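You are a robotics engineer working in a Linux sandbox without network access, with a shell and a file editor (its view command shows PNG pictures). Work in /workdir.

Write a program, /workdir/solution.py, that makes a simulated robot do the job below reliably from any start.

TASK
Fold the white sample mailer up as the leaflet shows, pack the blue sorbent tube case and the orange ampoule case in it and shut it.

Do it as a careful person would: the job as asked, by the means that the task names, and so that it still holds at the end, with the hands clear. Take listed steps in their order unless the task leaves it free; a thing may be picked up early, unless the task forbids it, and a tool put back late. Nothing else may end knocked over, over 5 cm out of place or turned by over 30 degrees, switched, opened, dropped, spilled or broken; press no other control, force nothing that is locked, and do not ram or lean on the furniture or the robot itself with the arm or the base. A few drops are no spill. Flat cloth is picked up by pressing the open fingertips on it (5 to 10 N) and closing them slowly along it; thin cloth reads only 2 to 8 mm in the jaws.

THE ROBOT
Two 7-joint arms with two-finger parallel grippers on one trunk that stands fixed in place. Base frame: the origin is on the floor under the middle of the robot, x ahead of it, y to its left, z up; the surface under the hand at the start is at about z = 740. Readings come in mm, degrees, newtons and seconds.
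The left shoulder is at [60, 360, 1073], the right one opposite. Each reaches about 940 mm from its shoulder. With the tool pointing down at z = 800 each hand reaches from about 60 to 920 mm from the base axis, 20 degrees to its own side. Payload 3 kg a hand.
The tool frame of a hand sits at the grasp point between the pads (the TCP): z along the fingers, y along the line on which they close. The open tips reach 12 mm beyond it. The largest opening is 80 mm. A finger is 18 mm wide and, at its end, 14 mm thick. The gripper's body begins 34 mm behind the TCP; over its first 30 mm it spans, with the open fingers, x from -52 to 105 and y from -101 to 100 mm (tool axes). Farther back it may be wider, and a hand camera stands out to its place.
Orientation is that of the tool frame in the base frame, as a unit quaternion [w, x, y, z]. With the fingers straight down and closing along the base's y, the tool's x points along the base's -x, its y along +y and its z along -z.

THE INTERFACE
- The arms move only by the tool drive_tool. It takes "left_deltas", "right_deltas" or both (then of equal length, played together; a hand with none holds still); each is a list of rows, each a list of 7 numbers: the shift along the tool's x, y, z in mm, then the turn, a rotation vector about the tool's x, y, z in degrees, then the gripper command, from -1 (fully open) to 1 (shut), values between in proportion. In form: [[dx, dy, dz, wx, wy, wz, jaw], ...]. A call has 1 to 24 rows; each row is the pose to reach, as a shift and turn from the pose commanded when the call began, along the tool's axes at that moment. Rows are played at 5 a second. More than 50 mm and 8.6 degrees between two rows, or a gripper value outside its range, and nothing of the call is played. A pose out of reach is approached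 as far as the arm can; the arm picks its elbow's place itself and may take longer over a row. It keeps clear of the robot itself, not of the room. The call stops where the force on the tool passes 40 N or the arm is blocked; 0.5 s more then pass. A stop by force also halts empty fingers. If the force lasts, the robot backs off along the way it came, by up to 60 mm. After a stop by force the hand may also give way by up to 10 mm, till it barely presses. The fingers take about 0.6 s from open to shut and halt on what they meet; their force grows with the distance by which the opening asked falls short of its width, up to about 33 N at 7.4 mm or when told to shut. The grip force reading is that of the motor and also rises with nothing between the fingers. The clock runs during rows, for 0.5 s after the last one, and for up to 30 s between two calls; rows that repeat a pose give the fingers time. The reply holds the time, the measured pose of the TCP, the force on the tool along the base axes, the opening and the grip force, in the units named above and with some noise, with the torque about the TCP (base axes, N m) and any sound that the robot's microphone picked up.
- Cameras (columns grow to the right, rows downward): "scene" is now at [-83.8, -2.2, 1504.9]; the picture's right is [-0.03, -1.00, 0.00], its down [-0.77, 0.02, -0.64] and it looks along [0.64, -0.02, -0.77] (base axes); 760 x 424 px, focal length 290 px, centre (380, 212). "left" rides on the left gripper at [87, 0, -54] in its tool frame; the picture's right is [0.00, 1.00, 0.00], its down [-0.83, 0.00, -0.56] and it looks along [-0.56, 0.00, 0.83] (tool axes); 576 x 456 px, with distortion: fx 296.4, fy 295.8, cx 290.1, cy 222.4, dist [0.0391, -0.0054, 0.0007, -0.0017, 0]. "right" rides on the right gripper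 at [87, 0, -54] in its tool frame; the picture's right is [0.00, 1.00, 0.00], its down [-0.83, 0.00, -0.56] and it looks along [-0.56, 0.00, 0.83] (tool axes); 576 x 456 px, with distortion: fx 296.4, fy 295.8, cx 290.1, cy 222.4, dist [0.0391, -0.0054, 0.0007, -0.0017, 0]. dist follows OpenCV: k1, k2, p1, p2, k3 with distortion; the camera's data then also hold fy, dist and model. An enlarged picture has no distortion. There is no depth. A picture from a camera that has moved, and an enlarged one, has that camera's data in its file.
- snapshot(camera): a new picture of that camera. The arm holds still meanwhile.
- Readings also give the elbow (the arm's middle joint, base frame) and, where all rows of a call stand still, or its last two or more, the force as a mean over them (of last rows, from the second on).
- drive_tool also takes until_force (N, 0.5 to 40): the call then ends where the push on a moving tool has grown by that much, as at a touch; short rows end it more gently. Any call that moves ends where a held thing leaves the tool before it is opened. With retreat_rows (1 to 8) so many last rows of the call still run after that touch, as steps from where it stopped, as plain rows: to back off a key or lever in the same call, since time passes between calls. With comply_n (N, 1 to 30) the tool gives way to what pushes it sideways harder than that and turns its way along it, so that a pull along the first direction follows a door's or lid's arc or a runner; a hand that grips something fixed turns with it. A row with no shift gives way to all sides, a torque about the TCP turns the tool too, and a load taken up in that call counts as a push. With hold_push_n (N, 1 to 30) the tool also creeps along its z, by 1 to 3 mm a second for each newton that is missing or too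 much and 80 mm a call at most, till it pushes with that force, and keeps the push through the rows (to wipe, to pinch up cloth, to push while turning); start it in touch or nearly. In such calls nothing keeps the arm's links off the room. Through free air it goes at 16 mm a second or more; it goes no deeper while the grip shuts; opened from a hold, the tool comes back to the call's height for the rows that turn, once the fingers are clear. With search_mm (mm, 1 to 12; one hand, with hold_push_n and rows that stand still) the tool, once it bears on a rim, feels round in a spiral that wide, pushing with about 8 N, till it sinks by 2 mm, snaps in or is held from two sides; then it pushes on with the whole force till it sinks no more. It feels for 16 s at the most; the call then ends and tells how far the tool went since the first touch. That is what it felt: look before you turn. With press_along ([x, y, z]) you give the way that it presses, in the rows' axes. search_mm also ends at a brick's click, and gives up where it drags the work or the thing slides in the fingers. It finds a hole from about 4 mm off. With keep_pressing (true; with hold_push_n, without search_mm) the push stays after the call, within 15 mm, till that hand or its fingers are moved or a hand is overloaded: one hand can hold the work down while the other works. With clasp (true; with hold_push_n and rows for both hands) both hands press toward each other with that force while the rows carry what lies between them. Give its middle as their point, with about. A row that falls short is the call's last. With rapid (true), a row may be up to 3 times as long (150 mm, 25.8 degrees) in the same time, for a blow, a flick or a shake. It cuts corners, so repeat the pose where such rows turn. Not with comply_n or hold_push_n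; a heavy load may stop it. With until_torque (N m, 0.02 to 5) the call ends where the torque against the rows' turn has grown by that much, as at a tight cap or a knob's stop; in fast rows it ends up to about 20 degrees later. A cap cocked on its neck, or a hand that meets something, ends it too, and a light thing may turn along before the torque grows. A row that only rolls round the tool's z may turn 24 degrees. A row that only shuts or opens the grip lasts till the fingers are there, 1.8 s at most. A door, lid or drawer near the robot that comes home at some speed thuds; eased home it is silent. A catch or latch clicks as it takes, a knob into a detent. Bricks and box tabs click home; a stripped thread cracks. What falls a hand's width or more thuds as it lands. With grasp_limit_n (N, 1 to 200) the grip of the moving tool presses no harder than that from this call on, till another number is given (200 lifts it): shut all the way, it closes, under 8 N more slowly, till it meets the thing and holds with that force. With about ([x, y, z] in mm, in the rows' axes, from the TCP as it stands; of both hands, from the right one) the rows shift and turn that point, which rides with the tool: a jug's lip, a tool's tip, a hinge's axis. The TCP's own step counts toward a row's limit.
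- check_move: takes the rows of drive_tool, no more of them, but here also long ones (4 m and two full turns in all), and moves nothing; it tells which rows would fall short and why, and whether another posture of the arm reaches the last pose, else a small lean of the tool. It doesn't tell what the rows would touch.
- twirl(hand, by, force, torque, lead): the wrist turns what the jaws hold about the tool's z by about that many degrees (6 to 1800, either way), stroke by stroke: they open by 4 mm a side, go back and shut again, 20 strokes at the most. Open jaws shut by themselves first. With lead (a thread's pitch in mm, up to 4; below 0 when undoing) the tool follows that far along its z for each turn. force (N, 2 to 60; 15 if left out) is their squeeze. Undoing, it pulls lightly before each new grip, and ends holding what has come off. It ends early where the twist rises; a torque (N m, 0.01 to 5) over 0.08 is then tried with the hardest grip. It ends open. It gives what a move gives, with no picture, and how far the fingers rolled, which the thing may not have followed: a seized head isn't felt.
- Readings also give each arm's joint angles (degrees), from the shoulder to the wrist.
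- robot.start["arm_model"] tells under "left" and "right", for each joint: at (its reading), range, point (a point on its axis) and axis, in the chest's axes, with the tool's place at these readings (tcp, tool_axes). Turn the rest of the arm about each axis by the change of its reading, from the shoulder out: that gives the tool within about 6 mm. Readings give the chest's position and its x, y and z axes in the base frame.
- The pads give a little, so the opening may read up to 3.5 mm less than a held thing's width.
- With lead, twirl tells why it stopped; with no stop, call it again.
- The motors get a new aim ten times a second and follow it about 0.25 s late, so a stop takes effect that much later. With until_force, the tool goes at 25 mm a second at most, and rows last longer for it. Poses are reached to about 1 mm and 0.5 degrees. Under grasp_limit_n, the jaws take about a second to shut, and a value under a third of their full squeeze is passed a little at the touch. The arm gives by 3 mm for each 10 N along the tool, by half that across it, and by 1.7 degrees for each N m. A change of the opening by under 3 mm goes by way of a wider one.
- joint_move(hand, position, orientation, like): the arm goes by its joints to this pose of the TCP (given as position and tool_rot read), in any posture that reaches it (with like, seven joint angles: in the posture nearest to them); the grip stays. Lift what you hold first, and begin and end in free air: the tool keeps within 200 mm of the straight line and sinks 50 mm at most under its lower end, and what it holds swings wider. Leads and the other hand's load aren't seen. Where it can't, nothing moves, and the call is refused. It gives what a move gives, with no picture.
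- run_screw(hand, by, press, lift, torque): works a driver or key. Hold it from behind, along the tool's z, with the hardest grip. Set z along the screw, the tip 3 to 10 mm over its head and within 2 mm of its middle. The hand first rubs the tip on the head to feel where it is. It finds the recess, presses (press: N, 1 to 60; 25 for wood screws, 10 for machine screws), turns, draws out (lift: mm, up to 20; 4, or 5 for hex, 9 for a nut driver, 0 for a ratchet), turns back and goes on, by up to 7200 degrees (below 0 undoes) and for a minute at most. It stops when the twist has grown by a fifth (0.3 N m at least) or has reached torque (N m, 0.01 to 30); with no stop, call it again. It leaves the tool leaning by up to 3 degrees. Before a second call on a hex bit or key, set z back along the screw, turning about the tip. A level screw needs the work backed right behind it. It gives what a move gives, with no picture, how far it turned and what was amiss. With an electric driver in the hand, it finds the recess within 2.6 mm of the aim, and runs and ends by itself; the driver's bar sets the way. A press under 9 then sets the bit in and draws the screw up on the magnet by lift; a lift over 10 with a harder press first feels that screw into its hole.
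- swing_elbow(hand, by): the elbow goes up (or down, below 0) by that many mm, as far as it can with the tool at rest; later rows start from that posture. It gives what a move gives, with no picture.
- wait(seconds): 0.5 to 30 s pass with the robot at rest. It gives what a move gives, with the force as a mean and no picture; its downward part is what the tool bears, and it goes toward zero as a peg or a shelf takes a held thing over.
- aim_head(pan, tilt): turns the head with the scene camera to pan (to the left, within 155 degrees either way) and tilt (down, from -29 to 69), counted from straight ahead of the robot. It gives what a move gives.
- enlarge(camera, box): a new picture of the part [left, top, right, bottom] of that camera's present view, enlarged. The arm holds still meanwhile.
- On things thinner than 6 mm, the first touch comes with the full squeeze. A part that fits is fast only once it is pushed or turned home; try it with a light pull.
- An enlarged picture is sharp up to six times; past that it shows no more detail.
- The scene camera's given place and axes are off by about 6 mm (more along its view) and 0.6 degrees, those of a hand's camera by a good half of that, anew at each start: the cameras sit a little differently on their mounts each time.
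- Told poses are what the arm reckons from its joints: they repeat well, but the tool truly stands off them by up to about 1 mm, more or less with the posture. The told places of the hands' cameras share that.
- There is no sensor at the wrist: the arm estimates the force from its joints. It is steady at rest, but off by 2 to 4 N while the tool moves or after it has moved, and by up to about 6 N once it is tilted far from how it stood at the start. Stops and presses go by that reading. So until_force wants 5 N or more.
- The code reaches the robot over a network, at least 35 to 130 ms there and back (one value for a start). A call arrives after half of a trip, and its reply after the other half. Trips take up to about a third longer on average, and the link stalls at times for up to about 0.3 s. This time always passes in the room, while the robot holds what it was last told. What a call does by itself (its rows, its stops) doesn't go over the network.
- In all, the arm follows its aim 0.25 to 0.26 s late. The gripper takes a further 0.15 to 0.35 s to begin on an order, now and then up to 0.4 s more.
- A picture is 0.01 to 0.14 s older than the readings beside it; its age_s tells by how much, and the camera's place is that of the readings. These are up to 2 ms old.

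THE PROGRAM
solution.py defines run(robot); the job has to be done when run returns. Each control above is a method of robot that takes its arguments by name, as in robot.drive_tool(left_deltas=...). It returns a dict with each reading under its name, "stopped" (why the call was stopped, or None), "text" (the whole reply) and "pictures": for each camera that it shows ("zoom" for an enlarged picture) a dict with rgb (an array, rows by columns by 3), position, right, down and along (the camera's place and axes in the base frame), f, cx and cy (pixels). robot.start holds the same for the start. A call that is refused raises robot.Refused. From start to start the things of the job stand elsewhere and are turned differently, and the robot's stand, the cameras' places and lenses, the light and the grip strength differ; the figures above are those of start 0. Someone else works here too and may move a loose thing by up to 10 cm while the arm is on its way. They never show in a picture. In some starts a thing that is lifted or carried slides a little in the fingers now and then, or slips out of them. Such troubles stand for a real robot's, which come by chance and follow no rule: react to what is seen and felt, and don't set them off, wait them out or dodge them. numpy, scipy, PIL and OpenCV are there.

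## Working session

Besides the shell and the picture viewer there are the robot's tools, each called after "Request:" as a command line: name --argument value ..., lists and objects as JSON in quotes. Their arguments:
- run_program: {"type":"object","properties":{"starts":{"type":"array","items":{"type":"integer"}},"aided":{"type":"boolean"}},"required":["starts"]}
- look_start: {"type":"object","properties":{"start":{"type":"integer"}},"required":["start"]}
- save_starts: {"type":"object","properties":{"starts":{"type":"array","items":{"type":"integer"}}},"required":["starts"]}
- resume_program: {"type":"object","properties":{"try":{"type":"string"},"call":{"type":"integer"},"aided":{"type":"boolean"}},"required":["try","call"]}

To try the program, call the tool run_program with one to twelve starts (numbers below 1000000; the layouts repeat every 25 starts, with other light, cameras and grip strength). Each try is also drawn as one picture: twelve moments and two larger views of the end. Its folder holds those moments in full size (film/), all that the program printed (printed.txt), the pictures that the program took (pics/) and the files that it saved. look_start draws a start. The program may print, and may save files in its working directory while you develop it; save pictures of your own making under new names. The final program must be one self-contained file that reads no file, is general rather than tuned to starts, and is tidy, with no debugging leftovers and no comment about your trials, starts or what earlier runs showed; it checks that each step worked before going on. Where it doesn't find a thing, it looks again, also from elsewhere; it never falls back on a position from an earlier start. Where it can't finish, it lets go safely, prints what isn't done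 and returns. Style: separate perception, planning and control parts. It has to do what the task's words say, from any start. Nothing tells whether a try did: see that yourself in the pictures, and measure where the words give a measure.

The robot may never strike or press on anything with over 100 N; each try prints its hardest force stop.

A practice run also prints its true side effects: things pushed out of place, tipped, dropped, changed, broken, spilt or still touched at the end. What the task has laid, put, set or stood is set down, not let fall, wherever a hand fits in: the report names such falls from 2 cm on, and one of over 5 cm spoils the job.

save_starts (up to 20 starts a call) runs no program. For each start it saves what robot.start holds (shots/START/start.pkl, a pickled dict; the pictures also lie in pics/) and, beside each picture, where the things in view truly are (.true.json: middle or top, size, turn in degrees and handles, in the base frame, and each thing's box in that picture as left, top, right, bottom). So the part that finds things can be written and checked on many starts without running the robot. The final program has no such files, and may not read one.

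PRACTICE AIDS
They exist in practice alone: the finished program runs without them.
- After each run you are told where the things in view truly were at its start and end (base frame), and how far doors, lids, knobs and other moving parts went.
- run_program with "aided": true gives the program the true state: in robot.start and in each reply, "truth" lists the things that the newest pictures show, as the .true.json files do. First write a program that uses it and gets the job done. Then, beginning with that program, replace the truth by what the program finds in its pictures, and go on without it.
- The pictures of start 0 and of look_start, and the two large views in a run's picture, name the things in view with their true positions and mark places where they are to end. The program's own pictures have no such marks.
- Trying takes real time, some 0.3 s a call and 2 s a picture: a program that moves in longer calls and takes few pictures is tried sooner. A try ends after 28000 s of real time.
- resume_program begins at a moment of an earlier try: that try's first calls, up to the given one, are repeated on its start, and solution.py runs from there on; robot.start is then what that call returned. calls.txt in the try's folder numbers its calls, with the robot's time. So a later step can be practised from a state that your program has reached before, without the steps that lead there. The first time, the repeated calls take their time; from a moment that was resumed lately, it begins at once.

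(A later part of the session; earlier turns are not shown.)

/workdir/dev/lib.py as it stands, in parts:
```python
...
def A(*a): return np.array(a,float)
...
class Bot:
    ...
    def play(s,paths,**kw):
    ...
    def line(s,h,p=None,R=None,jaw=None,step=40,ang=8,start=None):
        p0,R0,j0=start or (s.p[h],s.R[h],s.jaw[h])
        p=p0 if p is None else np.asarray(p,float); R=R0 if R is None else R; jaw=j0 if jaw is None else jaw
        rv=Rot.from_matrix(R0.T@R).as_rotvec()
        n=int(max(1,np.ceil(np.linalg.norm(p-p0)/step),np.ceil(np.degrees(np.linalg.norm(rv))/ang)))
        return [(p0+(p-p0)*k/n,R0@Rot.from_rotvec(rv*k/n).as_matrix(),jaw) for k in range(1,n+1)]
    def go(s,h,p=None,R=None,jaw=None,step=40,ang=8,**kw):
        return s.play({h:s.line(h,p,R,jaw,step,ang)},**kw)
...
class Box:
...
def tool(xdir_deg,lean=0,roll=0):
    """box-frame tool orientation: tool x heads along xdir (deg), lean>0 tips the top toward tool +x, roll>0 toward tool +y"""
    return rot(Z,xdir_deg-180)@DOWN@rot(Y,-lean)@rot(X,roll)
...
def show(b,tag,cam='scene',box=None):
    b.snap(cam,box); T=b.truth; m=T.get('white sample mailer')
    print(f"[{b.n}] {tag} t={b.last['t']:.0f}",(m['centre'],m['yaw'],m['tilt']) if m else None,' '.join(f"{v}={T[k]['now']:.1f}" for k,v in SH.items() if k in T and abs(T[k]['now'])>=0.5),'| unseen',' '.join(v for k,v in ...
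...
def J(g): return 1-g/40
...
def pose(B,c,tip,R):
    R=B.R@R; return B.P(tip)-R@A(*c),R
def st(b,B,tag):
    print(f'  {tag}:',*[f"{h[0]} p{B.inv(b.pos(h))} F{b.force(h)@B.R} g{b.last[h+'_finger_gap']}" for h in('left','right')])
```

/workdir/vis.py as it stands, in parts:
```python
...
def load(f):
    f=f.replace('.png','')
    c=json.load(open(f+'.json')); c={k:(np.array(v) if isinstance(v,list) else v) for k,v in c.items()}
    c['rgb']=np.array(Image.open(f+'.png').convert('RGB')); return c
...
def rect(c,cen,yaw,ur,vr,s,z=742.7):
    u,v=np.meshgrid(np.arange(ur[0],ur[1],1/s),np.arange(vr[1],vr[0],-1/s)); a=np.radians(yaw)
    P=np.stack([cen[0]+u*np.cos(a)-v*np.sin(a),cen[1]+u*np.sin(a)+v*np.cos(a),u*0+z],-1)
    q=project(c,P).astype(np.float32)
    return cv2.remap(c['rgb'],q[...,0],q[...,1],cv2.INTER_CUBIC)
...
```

```bash
cd /workdir; cat dev/arm.py; cat dev/geo.py; cat vis.py; cat mont.py; cat last.sh
```

```text
import pickle,sys
exec(open('/workdir/dev/lib.py').read())
S0=pickle.load(open('/workdir/shots/0/start.pkl','rb'))
class Arm:
    def __init__(s,h,S=S0):
        m=S['arm_model'][h]; s.h=h; s.at=A(*m['at']); s.lim=np.array(m['range']); s.pt=np.array(m['point'])+S['chest position']; s.ax=np.array([unit(a) for a in m['axis']])
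        s.tcp=np.array(m['tcp'])+S['chest position']; s.R=np.array(m['tool_axes']).T
    def fk(s,q):
        R=np.eye(3); t=np.zeros(3); P=[];Ax=[]
        for p,a,d in zip(s.pt,s.ax,np.radians(q-s.at)):
            P.append(R@p+t); Ax.append(R@a)
            r=cv2.Rodrigues(a*d)[0]; t=t+R@(p-r@p); R=R@r
        return R@s.tcp+t,R@s.R,np.array(P),np.array(Ax)
    def ik(s,p,R,q,it=60,w=0.02):
        q=np.array(q,float); mid=s.lim.mean(1); span=s.lim[:,1]-s.lim[:,0]
        for i in range(it):
            t,Rt,P,Ax=s.fk(q); e=np.r_[(p-t)/300,cv2.Rodrigues(R@Rt.T)[0].ravel()]
            Jm=np.r_[np.cross(Ax,t-P).T/300,Ax.T]
            Ji=Jm.T@np.linalg.inv(Jm@Jm.T+1e-4*np.eye(6))
            x=(q-mid)/span*2
            dq=Ji@e-(np.eye(7)-Ji@Jm)@(x**3)*0.3*(i<it-8)
            dq*=min(1,0.3/np.abs(dq).max())
            q=np.clip(q+np.degrees(dq),s.lim[:,0]+2,s.lim[:,1]-2)
        t,Rt,P,Ax=s.fk(q)
        return q,np.linalg.norm(p-t)+3*np.degrees(np.linalg.norm(cv2.Rodrigues(R@Rt.T)[0])),P
if __name__=='__main__':
    a=Arm('right')
    for y in (-100,-200,-300):
      for x in (350,500):
        q=a.at
        for al in (120,90,60,30,0):
            c=A(x,y,741); d=A(-np.cos(np.radians(al)),0,np.sin(np.radians(al)))
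            R=frame(-d,np.cross(-d,-Y)); p=c+d*45
            q,e,P=a.ik(p,R,q); 
            if al in(120,0): print(x,y,al,R[:,0],q,round(e,1),'elbow',P[3],'wrist',P[5])
import sys,warnings; sys.path.insert(0,'/workdir/dev'); warnings.simplefilter('ignore')
from arm import *
from PIL import Image,ImageDraw
def mirror(o,su=1,sv=1): return [(u*su,v*sv) for u,v in o]
def rect(u0,u1,v0,v1): return [(u0,v0),(u1,v0),(u1,v1),(u0,v1)]
EAR=[(90,110.5),(115,109),(139.5,95),(139.5,61),(135.5,57),(90,57)]
PAN={'base':(None,(0,0),(1,0),rect(-93.2,93.2,-54,54)),
 'F':('base',(0,-54),(0,-1),rect(-90,90,-112.5,-54)),'B':('base',(0,54),(0,1),rect(-90,90,54,113)),
 'L':('B',(0,113),(0,1),rect(-82.3,82.3,113,217.7)),'T':('L',(0,217.7),(0,1),[(-77.5,217.7),(77.5,217.7),(77.5,250),(71,263),(56,269.5),(-56,269.5),(-71,263),(-77.5,250)])}
for s,n in((-1,'l'),(1,'r')):
    PAN[n+'fe']=('F',(90*s,0),(s,0),mirror(EAR,s,-1)); PAN[n+'be']=('B',(90*s,0),(s,0),mirror(EAR,s))
    PAN[n+'o']=('base',(93.2*s,0),(s,0),mirror(rect(93.2,152.3,-55.5,55.5),s)); PAN[n+'t']=(n+'o',(152.3*s,0),(s,0),mirror(rect(152.3,159.2,-51.7,51.7),s))
    PAN[n+'i']=(n+'t',(159.2*s,0),(s,0),mirror([(159.2,-51.7),(216,-48.5),(219,-39),(219,39),(216,48.5),(159.2,51.7)],s))
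    PAN[n+'w']=('L',(82.3*s,0),(s,0),mirror([(82.3,115),(100,122),(118,137),(132,159),(132,193),(82.3,210)],s))
def panels(ang):
    T={}
    for n,(par,h,d,o) in PAN.items():
        R,t=T[par] if par else (np.eye(3),np.zeros(3))
        r=rot(np.cross(A(*d,0),Z),ang.get(n,0)); h=A(*h,1.4); T[n]=(R@r,t+R@(h-r@h))
    return T
def grid_in(o,d=5):
    o=np.array(o,np.float32); u,v=np.meshgrid(np.arange(o[:,0].min(),o[:,0].max(),d),np.arange(o[:,1].min(),o[:,1].max(),d))
    P=[p for p in np.c_[u.ravel(),v.ravel()] if cv2.pointPolygonTest(o,(float(p[0]),float(p[1])),False)>0]
    for a,b in zip(o,np.roll(o,-1,0)): P+=list(np.linspace(a,b,int(np.linalg.norm(b-a)/3)+2))
    P=np.array(P); return np.c_[P,np.full(len(P),1.4)]
PP={n:grid_in(v[3]) for n,v in PAN.items()}
def hand_boxes(g):
    B={'body':(-20,20,-102,102,46,112),'top':(-32,32,-45,45,85,125),'block':(-52,-20,-17,17,56,95),'cam':(75,115,-22,22,63,102),'stalk':(20,80,-17,17,70,112),'l7':(-44,44,-44,44,115,170),'knob':(-98,-40,-30,30,122,172)}
    for s,n in((1,'+'),(-1,'-')):
        for k,(w,x,h0,h1) in enumerate(((14,8.9,0,14),(19,9.5,14,26),(26,10.5,26,46))):
            y=sorted((s*g/2,s*(g/2+w))); B[f'f{n}{k}']=(-x,x,*y,h0,h1)
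    return {n:(A(b[0]+b[1],b[2]+b[3],24-b[4]-b[5])/2,A(b[1]-b[0],b[3]-b[2],b[5]-b[4])/2) for n,b in B.items()}
def sdf(P,p,R,g,fingers=True):
    Q=(P-p)@R; best=(1e9,None,0)
    for n,(c,e) in hand_boxes(g).items():
        if n[0]=='f' and (not fingers or (fingers=='upper' and n[2]!='2')): continue
        if n=='l7': q=np.c_[np.hypot(Q[:,0],Q[:,1])-44,np.abs(Q[:,2]-c[2])-e[2]]
        else: q=np.abs(Q-c)-e
        d=np.linalg.norm(np.maximum(q,0),axis=1)+np.minimum(q.max(1),0); i=d.argmin()
        if d[i]<best[0]: best=(d[i],n,i)
    return best
_hp={}
def hand_pts(g):
    g=round(g/4)*4
    if g not in _hp:
        P=[];N=[]
        for n,(c,e) in hand_boxes(g).items():
            if n=='l7': q=np.array([(44*cosd(a),44*sind(a),z) for a in range(0,360,15) for z in(-e[2],0,e[2])])
            else:
                q=np.stack(np.meshgrid(*[np.linspace(-x,x,max(2,int(x/5)+1)) for x in e]),-1).reshape(-1,3); q=q[(np.abs(np.abs(q)-e)<1e-6).sum(1)>=2]
            P.append(c+q); N+=[n]*len(q)
        _hp[g]=np.vstack(P),N
    return _hp[g]
def arm_spheres(a,q):
    t,R,P,Ax=a.fk(q); z=R[:,2]; j7=t-z*207; S=[]
    for k in np.linspace(-10,40,3): S.append((*(j7-z*k),46))
    for k in np.linspace(0,1,4): S.append((*(j7+(P[5]-j7)*k),50))
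    sg=1 if a.h=='left' else -1
    for k in (-20,30,80): S.append((*(P[5]+BULGE*sg*Ax[5]*k),50))
    for k in np.linspace(.25,1,6): S.append((*(P[5]+(P[3]-P[5])*k+BULGE*sg*Ax[5]*60*max(0,1-k*1.6)),58))
    return np.array(S)
BULGE=-1
def check(poses,B,ang=None,qs=None,fingers='upper'):
    """poses: {hand:(p,R,gap)} world. returns dict of clearances"""
    out={}
    W={h:(hand_pts(g)[0]@R.T+p,hand_pts(g)[1]) for h,(p,R,g) in poses.items()}
    for h,(p,R,g) in poses.items():
        P,N=W[h]; m=np.array([n[0]!='f' for n in N]); i=np.where(m,P[:,2],1e9).argmin(); out[h[0]+':table']=(P[i,2]-740,N[i])
        if ang is not None:
            best=(1e9,)
            for n,(Rr,t) in panels(ang).items():
                d,k,_=sdf((PP[n]@Rr.T+t)@B.R.T+B.o,p,R,g,fingers)
                if d-1.4<best[0]: best=(d-1.4,k+'-'+n)
            out[h[0]+':card']=best
    if len(poses)==2:
        d1,n1,i1=sdf(W['left'][0],*poses['right']); d2,n2,i2=sdf(W['right'][0],*poses['left'])
        out['hands']=min((d1,W['left'][1][i1]+'/'+n1),(d2,n2+'/'+W['right'][1][i2]))
    if qs:
        S={h:arm_spheres(ARM[h],q) for h,q in qs.items()}
        for h in S: out[h[0]+':armtable']=((S[h][:,2]-S[h][:,3]).min()-740,'')
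        if len(S)==2:
            a,b=S['left'],S['right']; d=(np.linalg.norm(a[:,None,:3]-b[None,:,:3],axis=2)-a[:,3:]-b[:,3]).min()
            for h,o in(('left','right'),('right','left')):
                d=min(d,(np.linalg.norm(S[h][:,None,:3]-W[o][0][None,::3],axis=2)-S[h][:,3:]).min())
            out['arms']=(d,'')
    return out
ARM={h:Arm(h) for h in('left','right')}
def solve(h,p,R,q=None):
    a=ARM[h]; best=None
    seeds=[q] if q is not None else [a.at+A(0,0,0,0,0,0,d) for d in(0,80,-90,-170)]
    for s in seeds:
        qq,e,P=a.ik(p,R,s,it=25 if q is not None else 50)
        m=min((qq-a.lim[:,0])[[0,1,2,4,5,6]].min(),(a.lim[:,1]-qq).min(),qq[3]-24)
        sc=m-e*10-abs(qq[2])*.1
        if best is None or sc>best[0]: best=(sc,qq,e,m)
    return best[1:]
def report(tag,poses,B,ang=None,qs=None):
    qs=qs if qs is not None else {}; s=''
    for h,(p,R,g) in poses.items():
        qs[h],e,m=solve(h,p,R,qs.get(h)); s+=f" {h[0]}q{np.round(qs[h]).astype(int)}"+(f' ERR{e:.0f}' if e>1 else '')
    o=check(poses,B,ang,{h:qs[h] for h in poses})
    print(tag,s,'|',' '.join(f'{k}={v[0]:.0f}({v[1]})' for k,v in o.items() if v[0]<(30 if k in('hands','arms') else 12)))
    return qs
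def draw(scenes,B,s=0.9):
    ims=[]
    for poses,ang in scenes:
        row=[]
        for ax in((0,1),(0,2),(1,2)):
            im=Image.new('RGB',(int(560*s),int(400*s)),'white'); D=ImageDraw.Draw(im)
            f=lambda P:[(280*s+x*s,(380-y if ax[1]==2 else 240-y)*s) for x,y in P[:,list(ax)]]
            for n,(R,t) in panels(ang).items():
                o=np.c_[np.array(PAN[n][3]),np.full(len(PAN[n][3]),1.4)]@R.T+t; D.polygon(f(o),outline='black')
            for h,(p,R,g) in poses.items():
                for n,(c,e) in hand_boxes(g).items():
                    V=np.array([(i,j,k) for i in(-1,1) for j in(-1,1) for k in(-1,1)])*e+c
                    Q=np.array(f((V@R.T+p-B.o)@B.R),np.float32); D.polygon([tuple(x) for x in cv2.convexHull(Q)[:,0]],outline='red' if h=='left' else 'blue')
            row.append(np.array(im))
        ims.append(np.hstack(row))
    Image.fromarray(np.vstack(ims)).save('/workdir/v.png')
import json,numpy as np,cv2
from PIL import Image
def load(f):
    f=f.replace('.png','')
    c=json.load(open(f+'.json')); c={k:(np.array(v) if isinstance(v,list) else v) for k,v in c.items()}
    c['rgb']=np.array(Image.open(f+'.png').convert('RGB')); return c
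def project(c,P):
    d=np.asarray(P,float)-c['position']; z=d@c['along']; x=d@c['right']/z; y=d@c['down']/z
    if c.get('dist') is not None:
        k1,k2,p1,p2,k3=c['dist']; r2=x*x+y*y; g=1+k1*r2+k2*r2*r2+k3*r2**3
        x,y=x*g+2*p1*x*y+p2*(r2+2*x*x),y*g+p1*(r2+2*y*y)+2*p2*x*y
    return np.stack([c['f']*x+c['cx'],c.get('fy',c['f'])*y+c['cy']],-1)
def rect(c,cen,yaw,ur,vr,s,z=742.7):
    u,v=np.meshgrid(np.arange(ur[0],ur[1],1/s),np.arange(vr[1],vr[0],-1/s)); a=np.radians(yaw)
    P=np.stack([cen[0]+u*np.cos(a)-v*np.sin(a),cen[1]+u*np.sin(a)+v*np.cos(a),u*0+z],-1)
    q=project(c,P).astype(np.float32)
    return cv2.remap(c['rgb'],q[...,0],q[...,1],cv2.INTER_CUBIC)
def grid(im,ur,vr,s,d=10):
    im=im.copy(); o=im.copy()
    for u in range(int(np.ceil(ur[0]/d))*d,ur[1],d):
        x=int((u-ur[0])*s); cv2.line(o,(x,0),(x,im.shape[0]),(255,0,0) if u%50==0 else (0,160,0),1)
        if u%20==0: cv2.putText(im,str(u),(x+1,10),0,0.35,(255,255,0)); cv2.putText(o,str(u),(x+1,10),0,0.35,(255,255,0))
    for v in range(int(np.ceil(vr[0]/d))*d,vr[1],d):
        y=int((vr[1]-v)*s); cv2.line(o,(0,y),(im.shape[1],y),(255,0,0) if v%50==0 else (0,160,0),1)
        if v%20==0: cv2.putText(im,str(v),(0,y-1),0,0.35,(255,255,0)); cv2.putText(o,str(v),(0,y-1),0,0.35,(255,255,0))
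    return cv2.addWeighted(im,0.7,o,0.3,0)
import sys,glob
from PIL import Image, ImageDraw
# usage: mont.py cols width files...
cols=int(sys.argv[1]); w=int(sys.argv[2]); fs=sys.argv[3:]
ims=[Image.open(f).convert('RGB') for f in fs]
ims=[i.resize((w,int(i.height*w/i.width)),Image.LANCZOS) for i in ims]
h=max(i.height for i in ims)
M=Image.new('RGB',(cols*w,h*((len(ims)+cols-1)//cols)))
for k,(i,f) in enumerate(zip(ims,fs)):
    ImageDraw.Draw(i).text((3,3),f.split('/')[-1][:-4],fill=(255,255,0))
    M.paste(i,((k%cols)*w,(k//cols)*h))
M.save('/workdir/v.png')
#!/bin/bash
# montage of last run's pictures: last.sh cols width [skip]
d=$(ls -d /workdir/runs/* | tail -1); python3 /workdir/mont.py ${1:-3} ${2:-500} $(ls $d/pics/*.png | grep -v /000_ | tail -n +${3:-1}); date
```

View /workdir/start0/pics/000_scene.png

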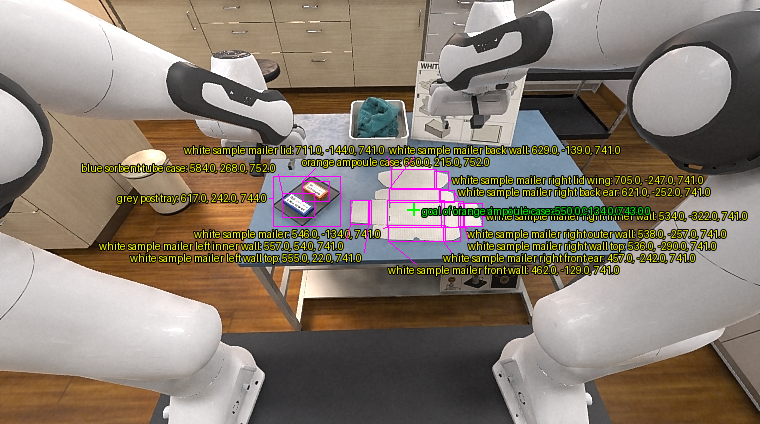

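```bash
cd /workdir; ls shots/0 shots/0/pics; python3 -c "
import json
d=json.load(open('shots/0/pics/000_scene.true.json'))
for k,v in d.items():
    if isinstance(v,list):
        for t in v: print(t)
    else: print(k,v)
"; ls pics; cat runs/022_start10/printed.txt | tail -40; cat runs/022_start10/calls.txt | tail -60
```

```text
shots/0:
pics
start.pkl

shots/0/pics:
000_left.json
000_left.png
000_left.true.json
000_right.json
000_right.png
000_right.true.json
000_scene.json
000_scene.png
000_scene.true.json
time_s 0.0
{'name': 'white sample mailer', 'centre': [546.0, -134.0, 741.0], 'size': [186.0, 108.0, 3.0], 'yaw': -93.0, 'tilt': 0, 'foot_top_z': [740.0, 743.0], 'box': [387, 200, 444, 227]}
{'name': 'blue sorbent tube case', 'centre': [584.0, 268.0, 752.0], 'size': [112.0, 46.0, 16.0], 'yaw': 52.0, 'tilt': 0, 'foot_top_z': [744.0, 760.0], 'box': [282, 193, 314, 217]}
{'name': 'white sample mailer inside', 'top': [550.0, -134.0, 743.0], 'size': [142.0, 81.0], 'yaw': -93.0}
{'name': 'orange ampoule case', 'centre': [650.0, 215.0, 752.0], 'size': [90.0, 44.0, 16.0], 'yaw': 52.0, 'tilt': 0, 'foot_top_z': [744.0, 760.0], 'box': [302, 181, 329, 201]}
{'name': 'grey post tray', 'centre': [617.0, 242.0, 744.0], 'size': [150.0, 190.0, 9.0], 'yaw': 52.0, 'tilt': 0, 'foot_top_z': [740.0, 749.0], 'box': [273, 176, 340, 226]}
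{'name': 'white sample mailer right back ear', 'centre': [621.0, -252.0, 741.0], 'handles': [[616.0, -270.0, 741.0]], 'moves': 'turns', 'axis': [-1.0, 0.06, 0.0], 'pivot': [624.0, -229.0, 741.0], 'now': 0.0, 'shut_open': [90.0, 0.0], 'box': [439, 190, 454, 202]}
{'name': 'white sample mailer right outer wall', 'centre': [538.0, -257.0, 741.0], 'moves': 'turns', 'axis': [-1.0, 0.06, 0.0], 'pivot': [540.0, -227.0, 741.0], 'now': -0.0, 'shut_open': [90.0, 0.0], 'box': [441, 201, 463, 227]}
{'name': 'white sample mailer right wall top', 'centre': [536.0, -290.0, 741.0], 'moves': 'turns', 'axis': [-1.0, 0.06, 0.0], 'pivot': [536.0, -286.0, 741.0], 'now': 0.0, 'shut_open': [90.0, 0.0], 'box': [458, 203, 464, 226]}
{'name': 'white sample mailer right lid wing', 'centre': [705.0, -247.0, 741.0], 'handles': [[715.0, -268.0, 741.0]], 'moves': 'turns', 'axis': [-1.0, 0.06, 0.0], 'pivot': [704.0, -226.0, 741.0], 'now': 0.0, 'shut_open': [90.0, 0.0], 'box': [434, 171, 448, 189]}
{'name': 'white sample mailer right inner wall', 'centre': [534.0, -322.0, 741.0], 'handles': [[533.0, -343.0, 741.0]], 'moves': 'turns', 'axis': [-1.0, 0.06, 0.0], 'pivot': [536.0, -293.0, 741.0], 'now': 0.0, 'shut_open': [90.0, 0.0], 'box': [460, 203, 482, 226]}
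{'name': 'white sample mailer back wall', 'centre': [629.0, -139.0, 741.0], 'moves': 'turns', 'axis': [-0.06, -1.0, 0.0], 'pivot': [599.0, -137.0, 741.0], 'now': -0.0, 'shut_open': [90.0, 0.0], 'box': [389, 188, 440, 202]}
{'name': 'white sample mailer left inner wall', 'centre': [557.0, 54.0, 741.0], 'handles': [[558.0, 75.0, 741.0]], 'moves': 'turns', 'axis': [1.0, -0.06, 0.0], 'pivot': [555.0, 25.0, 741.0], 'now': 0.0, 'shut_open': [90.0, 0.0], 'box': [350, 200, 369, 224]}
{'name': 'white sample mailer right front ear', 'centre': [457.0, -242.0, 741.0], 'handles': [[459.0, -261.0, 741.0]], 'moves': 'turns', 'axis': [-1.0, 0.06, 0.0], 'pivot': [456.0, -219.0, 741.0], 'now': -0.0, 'shut_open': [90.0, 0.0], 'box': [443, 227, 460, 241]}
{'name': 'white sample mailer lid', 'centre': [711.0, -144.0, 741.0], 'moves': 'turns', 'axis': [-0.06, -1.0, 0.0], 'pivot': [658.0, -141.0, 741.0], 'now': -0.0, 'shut_open': [90.0, 0.0], 'box': [391, 169, 436, 189]}
{'name': 'white sample mailer left wall top', 'centre': [555.0, 22.0, 741.0], 'moves': 'turns', 'axis': [1.0, -0.06, 0.0], 'pivot': [555.0, 18.0, 741.0], 'now': 0.0, 'shut_open': [90.0, 0.0], 'box': [368, 200, 371, 224]}
{'name': 'white sample mailer front wall', 'centre': [462.0, -129.0, 741.0], 'moves': 'turns', 'axis': [0.06, 1.0, 0.0], 'pivot': [492.0, -131.0, 741.0], 'now': 0.0, 'shut_open': [90.0, 0.0], 'box': [388, 225, 445, 241]}
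  hold: l p[ 125.6 -305.4  336.4] F[-0.2 -0.4  0.1] g80.2 r p[ -0.5 -11.   16. ] F[ 4.6  2.8 13.4] g79.8
  down: l p[   0.7 -130.5   12.9] F[-1.1 -1.8  0.1] g39.9 r p[ -0.7 -11.1  16. ] F[ 5.4  2.9 13.3] g79.8
  lift: l p[   0.2 -121.4   15.4] F[-1.8 -5.6 -1.8] g39.9 r p[ -1.3 -10.5  15.8] F[ 3.1  1.8 13. ] g80.2
  swap: l p[  -1.3 -121.5   15.8] F[-0.5 -5.   2.2] g39.9 r p[ -1.4 -10.3  15.8] F[ 3.3  4.1 13.5] g80.2
  lean: l p[   0.  -119.2   18.5] F[-2.2 -8.  -3. ] g40.3 r p[-1.8 -9.4 15.8] F[ 2.1  4.  12.1] g79.8
[20] free after 60 t=26 ([655.0, -159.0, 741.0], 167.0, 0) F=27.2 | unseen T ri lw rw
  90: l p[ -0.2 -67.2  59.6] F[-1.9 -4.4 -0.3] g39.9 r p[-0.2 18.4 16.3] F[ 5.3  3.9 18.7] g80.2
[27] at 90 t=34 ([655.0, -159.0, 741.0], 167.0, 0) F=89.8 | unseen T li ri lw
[30] free after 90 t=37 ([655.0, -159.0, 741.0], 167.0, 0) F=43.3 | unseen T li ri lw
  90: l p[ -0.3 -67.1  59.9] F[-1.8 -4.5 -1.1] g39.9 r p[-0.4 18.4 16.3] F[ 3.1  4.  18.7] g80.2
[33] at 90 t=40 ([655.0, -159.0, 741.0], 167.0, 0) F=89.9 | unseen T li ri lw
[36] free after 90 t=51 ([655.0, -159.0, 741.0], 167.0, 0) F=51.6 | unseen T li ri lw
  110: l p[ -0.2 -49.4  57.2] F[-1.7 -4.4  0.9] g39.9 r p[-0.9 18.5 16.5] F[ 2.3  3.9 18.1] g80.2
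[39] at 110 t=55 ([655.0, -159.0, 741.0], 167.0, 0) F=110.6 | unseen T li ri lw
[42] free after 110 t=58 ([655.0, -159.0, 741.0], 167.0, 0) F=56.1 | unseen T li ri lw
  130: l p[ -0.3 -34.   49.1] F[-2.4 -4.4  1.2] g39.9 r p[-1.  18.5 16.5] F[ 3.7  3.2 17.5] g80.2
[45] at 130 t=62 ([655.0, -159.0, 741.0], 167.0, 0) F=130.4 | unseen T li ri lw
[48] free after 130 t=66 ([655.0, -159.0, 741.0], 167.0, 0) F=65.3 | unseen T li ri lw
  130: l p[ -0.3 -33.9  49.2] F[ 1.1 -4.4  1.5] g39.9 r p[-1.1 18.4 16.5] F[ 3.2  2.9 18. ] g80.2
[51] at 130 t=69 ([655.0, -159.0, 741.0], 167.0, 0) F=130.5 | unseen T li ri lw
[54] free after 130 t=81 ([655.0, -159.0, 741.0], 167.0, 0) F=77.0 | unseen T li ri lw
  140: l p[ -1.7 -30.9  48. ] F[  3.3 -11.5  10. ] g40.3 r p[-1.5 19.  16.3] F[ 0.7  3.6 14.8] g80.2
[57] at 140 t=84 ([656.0, -160.0, 741.0], 167.0, 0) F=133.8 | unseen T li ri lw
[60] free after 140 t=88 ([656.0, -160.0, 741.0], 167.0, 0) F=77.9 | unseen T li ri lw
[61] later t=88 ([656.0, -159.0, 741.0], 167.0, 0) F=77.8 | unseen T li ri lw
[62] later t=88 ([656.0, -159.0, 741.0], 167.0, 0) F=77.8 | unseen T li ri lw
7 10.4 s drive_tool
8 11.5 s drive_tool
9 12.8 s drive_tool
10 13.8 s drive_tool
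11 14.7 s drive_tool
12 15.7 s drive_tool
13 16.6 s drive_tool
14 18.3 s drive_tool
15 19.7 s drive_tool
16 21.1 s drive_tool
17 23.2 s drive_tool
18 24.8 s drive_tool
19 26.3 s drive_tool
20 26.4 s enlarge
21 27.1 s drive_tool
22 28.6 s drive_tool
23 30.6 s drive_tool
24 30.7 s snapshot
25 31.5 s drive_tool
26 33.9 s drive_tool
27 34.0 s enlarge
28 35.9 s drive_tool
29 36.7 s drive_tool
30 36.7 s enlarge
31 37.6 s drive_tool
32 39.6 s drive_tool
33 39.7 s enlarge
34 48.2 s wait
35 50.2 s drive_tool
36 51.1 s drive_tool
37 51.1 s enlarge
38 52.1 s drive_tool
39 54.6 s drive_tool
40 54.7 s enlarge
41 57.6 s drive_tool
42 58.4 s drive_tool
43 58.4 s enlarge
44 59.3 s drive_tool
45 62.2 s drive_tool
46 62.3 s enlarge
47 64.6 s drive_tool
48 65.5 s drive_tool
49 65.6 s enlarge
50 66.5 s drive_tool
51 68.9 s drive_tool
52 69.0 s enlarge
53 77.6 s wait
54 80.0 s drive_tool
55 80.9 s drive_tool
56 80.9 s enlarge
57 81.7 s drive_tool
58 84.5 s drive_tool
59 84.5 s enlarge
60 87.1 s drive_tool
61 87.8 s drive_tool
62 87.9 s enlarge
63 118.4 s wait
64 118.5 s enlarge
65 149.1 s wait
66 149.1 s enlarge
```

```bash
cd /workdir; ls runs/003_start0/pics runs/004_start0/pics runs/005_start0/pics; ls runs/022_start10/pics runs/023_start10/pics
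```

```text
runs/003_start0/pics:
000_left.json
000_left.png
000_right.json
000_right.png
000_scene.json
000_scene.png
002_zoom.json
002_zoom.png
003_zoom.json
003_zoom.png
004_zoom.json
004_zoom.png
005_zoom.json
005_zoom.png
006_zoom.json
006_zoom.png
007_zoom.json
007_zoom.png
011_right.json
011_right.png
012_zoom.json
012_zoom.png

runs/004_start0/pics:
000_left.json
000_left.png
000_right.json
000_right.png
000_scene.json
000_scene.png
002_right.json
002_right.png
003_zoom.json
003_zoom.png
004_zoom.json
004_zoom.png
005_zoom.json
005_zoom.png
006_zoom.json
006_zoom.png
008_right.json
008_right.png
009_zoom.json
009_zoom.png
015_right.json
015_right.png
016_zoom.json
016_zoom.png
018_right.json
018_right.png
019_zoom.json
019_zoom.png
020_left.json
020_left.png

runs/005_start0/pics:
000_left.json
000_left.png
000_right.json
000_right.png
000_scene.json
000_scene.png
007_right.json
007_right.png
008_zoom.json
008_zoom.png
010_zoom.json
010_zoom.png
012_right.json
012_right.png
013_zoom.json
013_zoom.png
014_zoom.json
014_zoom.png
runs/022_start10/pics:
000_left.json
000_left.png
000_right.json
000_right.png
000_scene.json
000_scene.png
001_scene.json
001_scene.png
006_scene.json
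006_scene.png
024_zoom.json
024_zoom.png
029_scene.json
029_scene.png
032_zoom.json
032_zoom.png
036_zoom.json
036_zoom.png
039_zoom.json
039_zoom.png
044_zoom.json
044_zoom.png
048_zoom.json
048_zoom.png
051_zoom.json
051_zoom.png
055_zoom.json
055_zoom.png
058_zoom.json
058_zoom.png
062_zoom.json
062_zoom.png
067_zoom.json
067_zoom.png
071_zoom.json
071_zoom.png
074_zoom.json
074_zoom.png
077_zoom.json
077_zoom.png
080_zoom.json
080_zoom.png

runs/023_start10/pics:
073_zoom.json
073_zoom.png
074_scene.json
074_scene.png
075_scene.json
075_scene.png
078_zoom.json
078_zoom.png
083_zoom.json
083_zoom.png
087_zoom.json
087_zoom.png
092_zoom.json
092_zoom.png
095_zoom.json
095_zoom.png
102_zoom.json
102_zoom.png
105_zoom.json
105_zoom.png
116_zoom.json
116_zoom.png
```

```bash
cd /workdir; python3 mont.py 3 520 runs/003_start0/pics/00[2-7]_zoom.png; cp v.png v2.png; python3 mont.py 2 760 runs/022_start10/pics/071_zoom.png runs/022_start10/pics/080_zoom.png
```

```text
(no output)
```

View /workdir/v2.png

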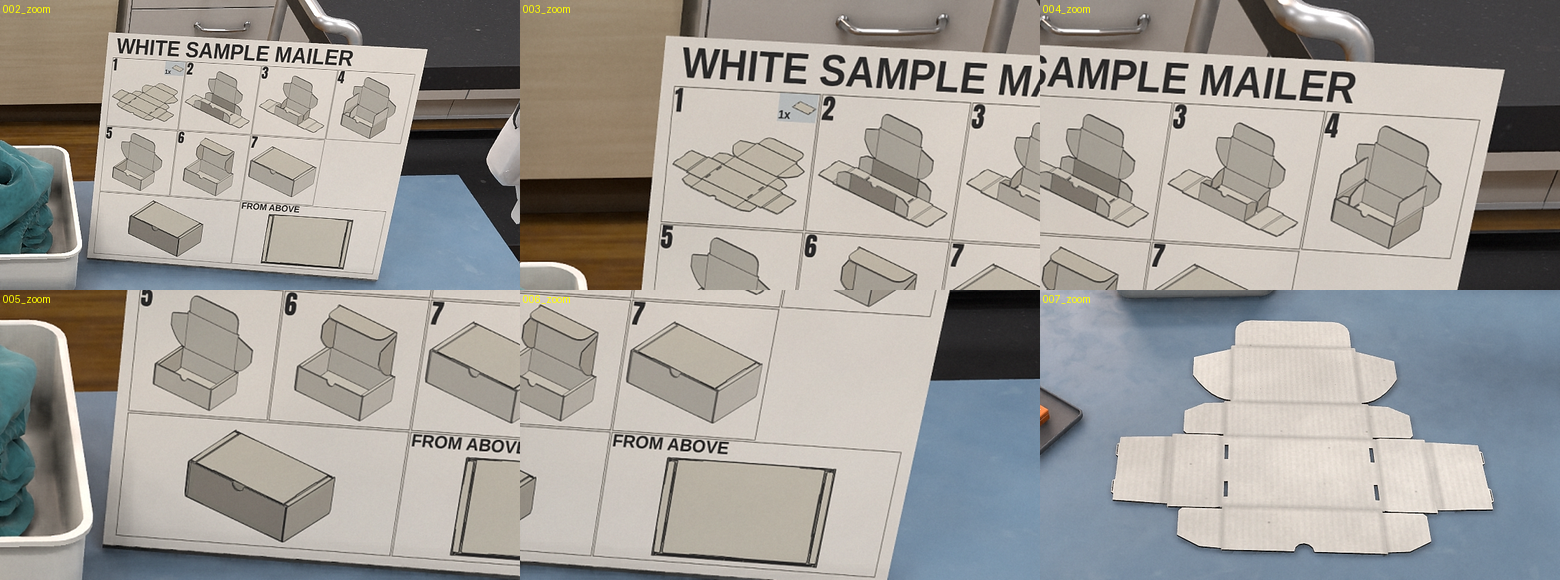

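View /workdir/v.png

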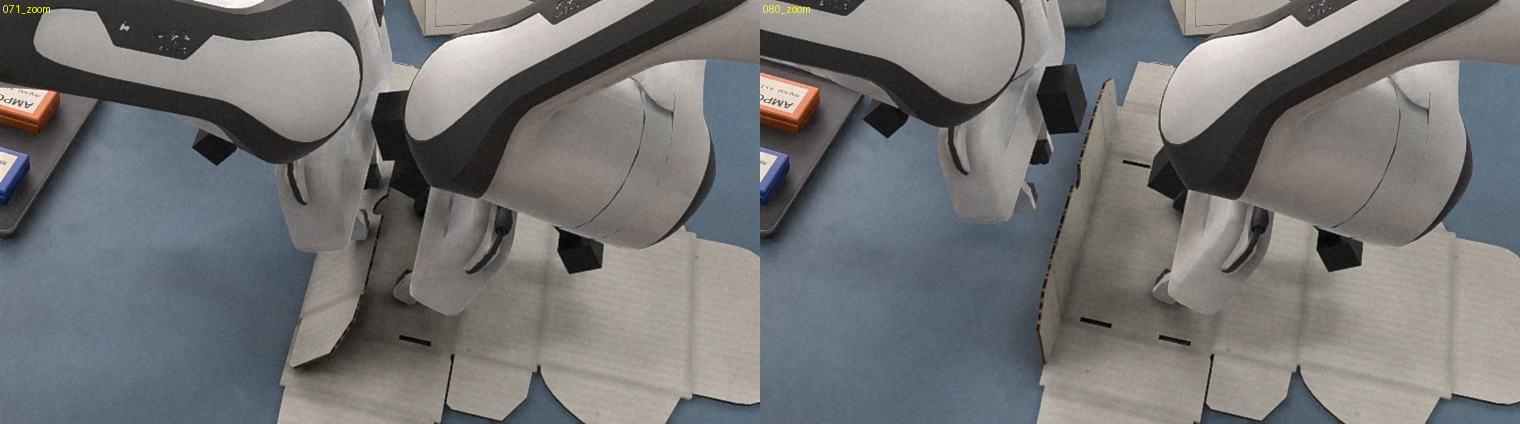

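```bash
cd /workdir; cat > dev/lay.py <<'E'
import json,glob,numpy as np,pickle
L={}
for s in range(25):
    T={}
    for c in ('left','right','scene'):
        d=json.load(open(f'/workdir/shots/{s}/pics/000_{c}.true.json'))
        for v in d.values():
            if isinstance(v,list):
                for t in v: T[t['name']]=t
    L[s]=T
if __name__=='__main__':
    names=set(n for T in L.values() for n in T if not n.startswith('white sample mailer '))
    print(names)
    for s,T in L.items():
        f=lambda n:(f"({T[n]['centre'][0]:.0f},{T[n]['centre'][1]:.0f},{T[n]['yaw']:.0f})" if n in T else '-')
        print(s,'box',f('white sample mailer'),'tray',f('grey post tray'),'blue',f('blue sorbent tube case'),'or',f('orange ampoule case'))
E
python3 dev/lay.py
cat > dev/tops.py <<'E'
import sys; sys.path.insert(0,'/workdir')
from vis import *
ims=[]
for s in range(25):
    c=load(f'/workdir/shots/{s}/pics/000_scene')
    im=rect(c,(0,0),-90,(-600,900),(250,1250),0.21,740)
    for y in (-400,0,400): cv2.line(im,(int((600-y)*.21),0),(int((600-y)*.21),300),(255,0,0),1)
    for x in (500,1000): cv2.line(im,(0,int((1250-x)*.21)),(400,int((1250-x)*.21)),(255,0,0),1)
    cv2.putText(im,str(s),(2,14),0,0.5,(255,255,0),2); ims.append(im)
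Image.fromarray(np.vstack([np.hstack(ims[i*5:i*5+5]) for i in range(5)])).save('/workdir/v.png')
E
python3 dev/tops.py
```

```text
{'grey post tray', 'blue sorbent tube case', 'orange ampoule case', 'white sample mailer'}
0 box (546,-134,-93) tray (617,242,52) blue (584,268,52) or (650,215,52)
1 box (599,-113,-38) tray - blue (733,247,61) or (807,207,61)
2 box (743,-148,135) tray (814,172,-109) blue (854,158,-109) or (774,186,-109)
3 box (459,-218,-77) tray (659,171,58) blue (623,193,58) or (695,149,58)
4 box (624,-329,-76) tray (736,143,-60) blue (772,163,-60) or (699,122,-60)
5 box (583,-155,-101) tray (647,203,-141) blue (673,170,-141) or (621,236,-141)
6 box (611,-169,-94) tray (614,146,-2) blue (616,188,-2) or (613,104,-2)
7 box (647,-219,-127) tray (812,106,-101) blue (854,98,-101) or (771,114,-101)
8 box (468,-181,-79) tray (626,123,-132) blue (657,95,-132) or (595,152,-132)
9 box (589,-195,-106) tray (602,108,-73) blue (642,120,-73) or (561,96,-73)
10 box (654,-156,167) tray - blue (716,184,71) or (796,157,71)
11 box (608,-311,-167) tray (575,-12,-43) blue (604,18,-43) or (546,-43,-43)
12 box (565,-275,-46) tray (532,117,150) blue (511,80,150) or (552,153,150)
13 box (537,-208,-105) tray (794,176,-98) blue (835,170,-98) or (752,182,-98)
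14 box (552,-309,-110) tray - blue (606,127,73) or (687,103,73)
15 box (525,-219,-87) tray (673,113,-98) blue (715,107,-98) or (631,119,-98)
16 box (607,-187,161) tray (646,86,-83) blue (688,91,-83) or (604,81,-83)
17 box (765,-27,90) tray (615,252,-8) blue (621,294,-8) or (609,211,-8)
18 box (619,-254,-34) tray (720,191,-34) blue (744,225,-34) or (696,156,-34)
19 box (693,-111,126) tray (632,190,166) blue (621,149,166) or (642,230,166)
20 box (624,-288,-122) tray (676,112,48) blue (645,140,48) or (707,84,48)
21 box (697,-268,148) tray (769,86,-114) blue (807,69,-114) or (730,103,-114)
22 box (621,-141,-175) tray (664,109,173) blue (659,68,173) or (669,151,173)
23 box (501,-98,-86) tray (512,236,-80) blue (554,243,-80) or (471,229,-80)
24 box (602,-186,-57) tray (663,170,152) blue (643,133,152) or (683,207,152)
```

View /workdir/v.png

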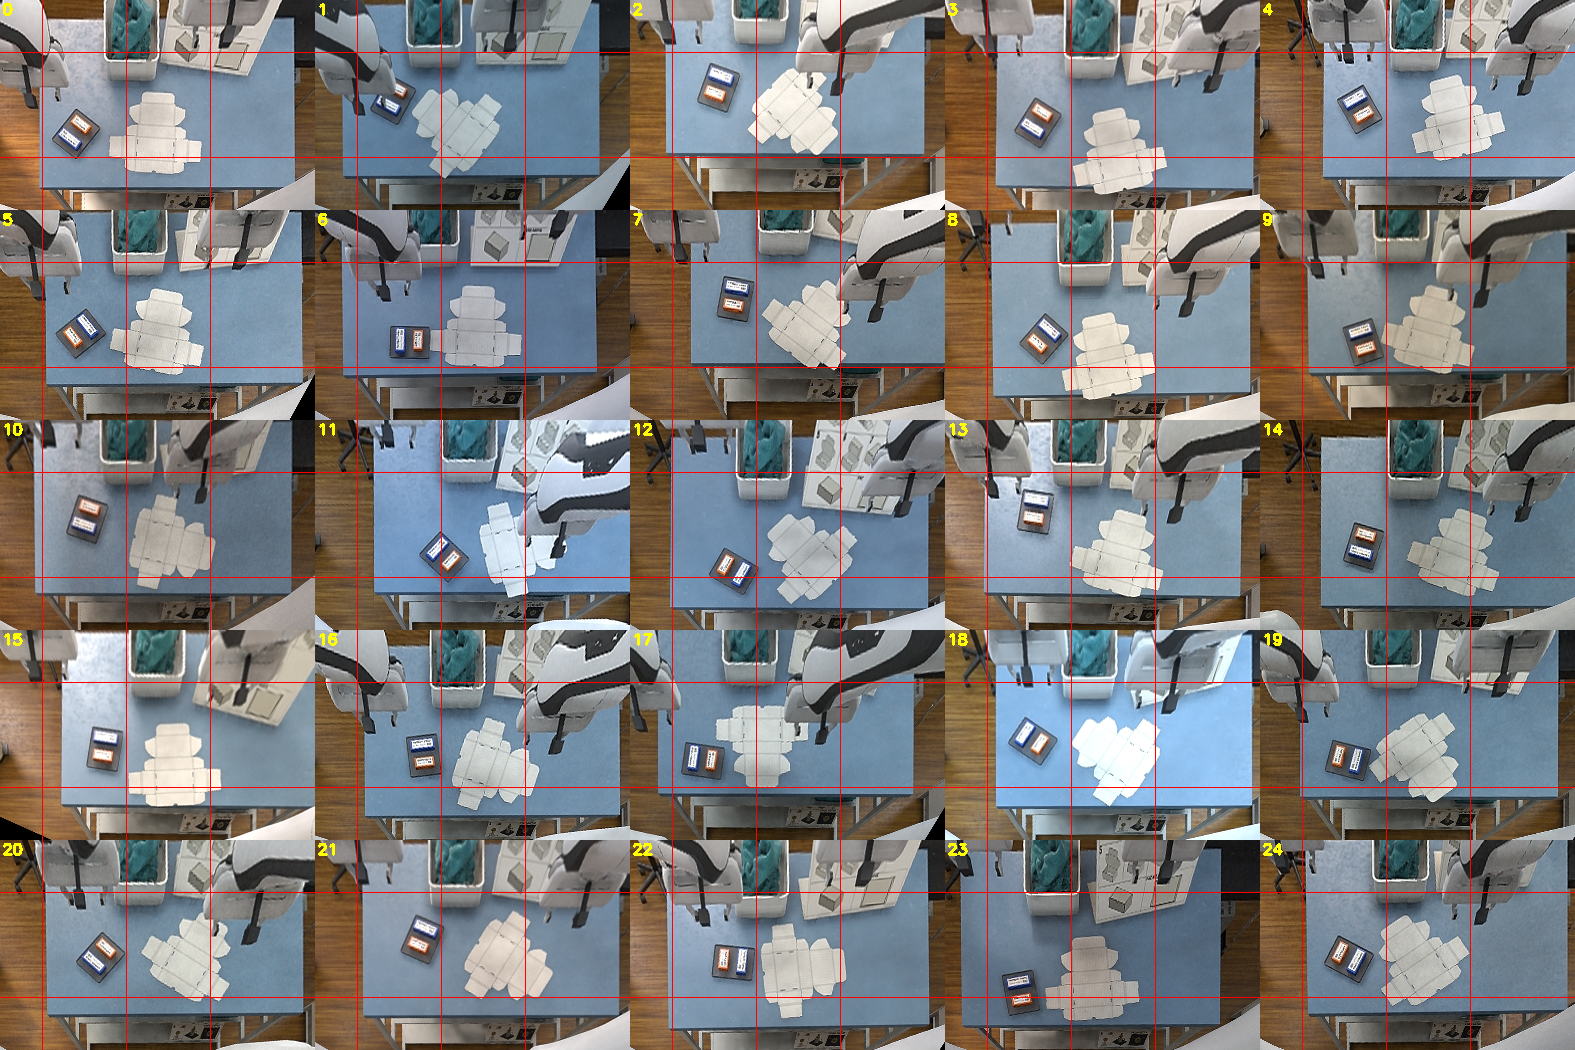

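```bash
cd /workdir; python3 - <<'E'
import pickle
S=pickle.load(open('shots/0/start.pkl','rb'))
for h in('left','right'):
    m=S['arm_model'][h]; print(h,m)
E
cat > dev/e1.py <<'E'
def run(robot):
    b=Bot(robot)
    B=Box(546,-134,-93.4)
    def S(B,z,lean=-25): return pose(B,(-8.9,0,12),(86.75+0.9,0,z),tool(0,lean))
    b.go('left',A(450,330,1000))
    b.go('right',*S(B,60),J(43.5))
    b.go('right',*S(B,8)); st(b,B,'above')
    for z in (3,1,-1,-2):
        b.go('right',*S(B,z),step=3); st(b,B,f'z{z}')
    show(b,'in','right',[200,150,380,330])
    for tgt in [(576,-134,-93.4),(576,-170,-93.4),(600,-170,-120),(600,-170,-180)]:
        B2=Box(*tgt); n=int(max(abs(B2.yaw-B.yaw)/5,np.linalg.norm(B2.o-B.o)/10))+1
        b.play({'right':[(*S(Box(*(B.o[:2]+(B2.o-B.o)[:2]*k/n),B.yaw+(B2.yaw-B.yaw)*k/n),-2),J(43.5)) for k in range(1,n+1)]})
        B=B2; st(b,B,str(tgt)); show(b,'moved','right')
    b.go('right',*S(B,60)); show(b,'end')
E
cat dev/lib.py dev/e1.py > solution.py
```

```text
left {'at': [6.26, -7.84, 4.95, 140.71, 0.92, 47.11, 10.55], 'range': [[-164.0, 164.0], [-99.0, 99.0], [-164.0, 164.0], [6.0, 174.0], [-164.0, 164.0], [-33.0, 179.0], [-209.0, 119.0]], 'point': [[60.0, 360.0, 0.0], [60.0, 360.0, 0.0], [17.2, 364.7, 313.0], [97.3, 348.8, 324.3], [428.8, 285.8, 123.3], [428.8, 285.8, 123.3], [515.3, 269.7, 16.3]], 'axis': [[0.0, 0.0, -1.0], [0.109, 0.994, 0.0], [0.1356, -0.0149, -0.9907], [0.1935, 0.981, 0.0118], [-0.7202, 0.1339, 0.6807], [0.1828, 0.9831, 0.0], [0.0002, -0.0001, 1.0]], 'slides': [False, False, False, False, False, False, False], 'tcp': [515.3, 269.7, -83.7], 'tool_axes': [[-1.0, -0.0002, 0.0002], [-0.0002, 1.0, 0.0001], [-0.0002, 0.0001, -1.0]]}
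right {'at': [7.32, 2.41, 4.9, 118.86, -0.24, 58.87, 12.36], 'range': [[-164.0, 164.0], [-99.0, 99.0], [-164.0, 164.0], [6.0, 174.0], [-164.0, 164.0], [-33.0, 179.0], [-209.0, 119.0]], 'point': [[60.0, -360.0, 0.0], [60.0, -360.0, 0.0], [73.2, -358.3, 315.7], [153.8, -340.9, 312.3], [516.3, -261.9, 183.5], [516.3, -261.9, 183.5], [602.0, -243.2, 76.3]], 'axis': [[0.0, 0.0, 1.0], [-0.1274, 0.9919, 0.0], [0.0417, 0.0054, 0.9991], [-0.2115, 0.9774, 0.0036], [0.8351, 0.1826, -0.519], [-0.2136, 0.9769, 0.0], [-0.0024, -0.0005, -1.0]], 'slides': [False, False, False, False, False, False, False], 'tcp': [601.8, -243.2, -23.7], 'tool_axes': [[-1.0, 0.0005, 0.0024], [0.0005, 1.0, -0.0005], [-0.0024, -0.0005, -1.0]]}
```

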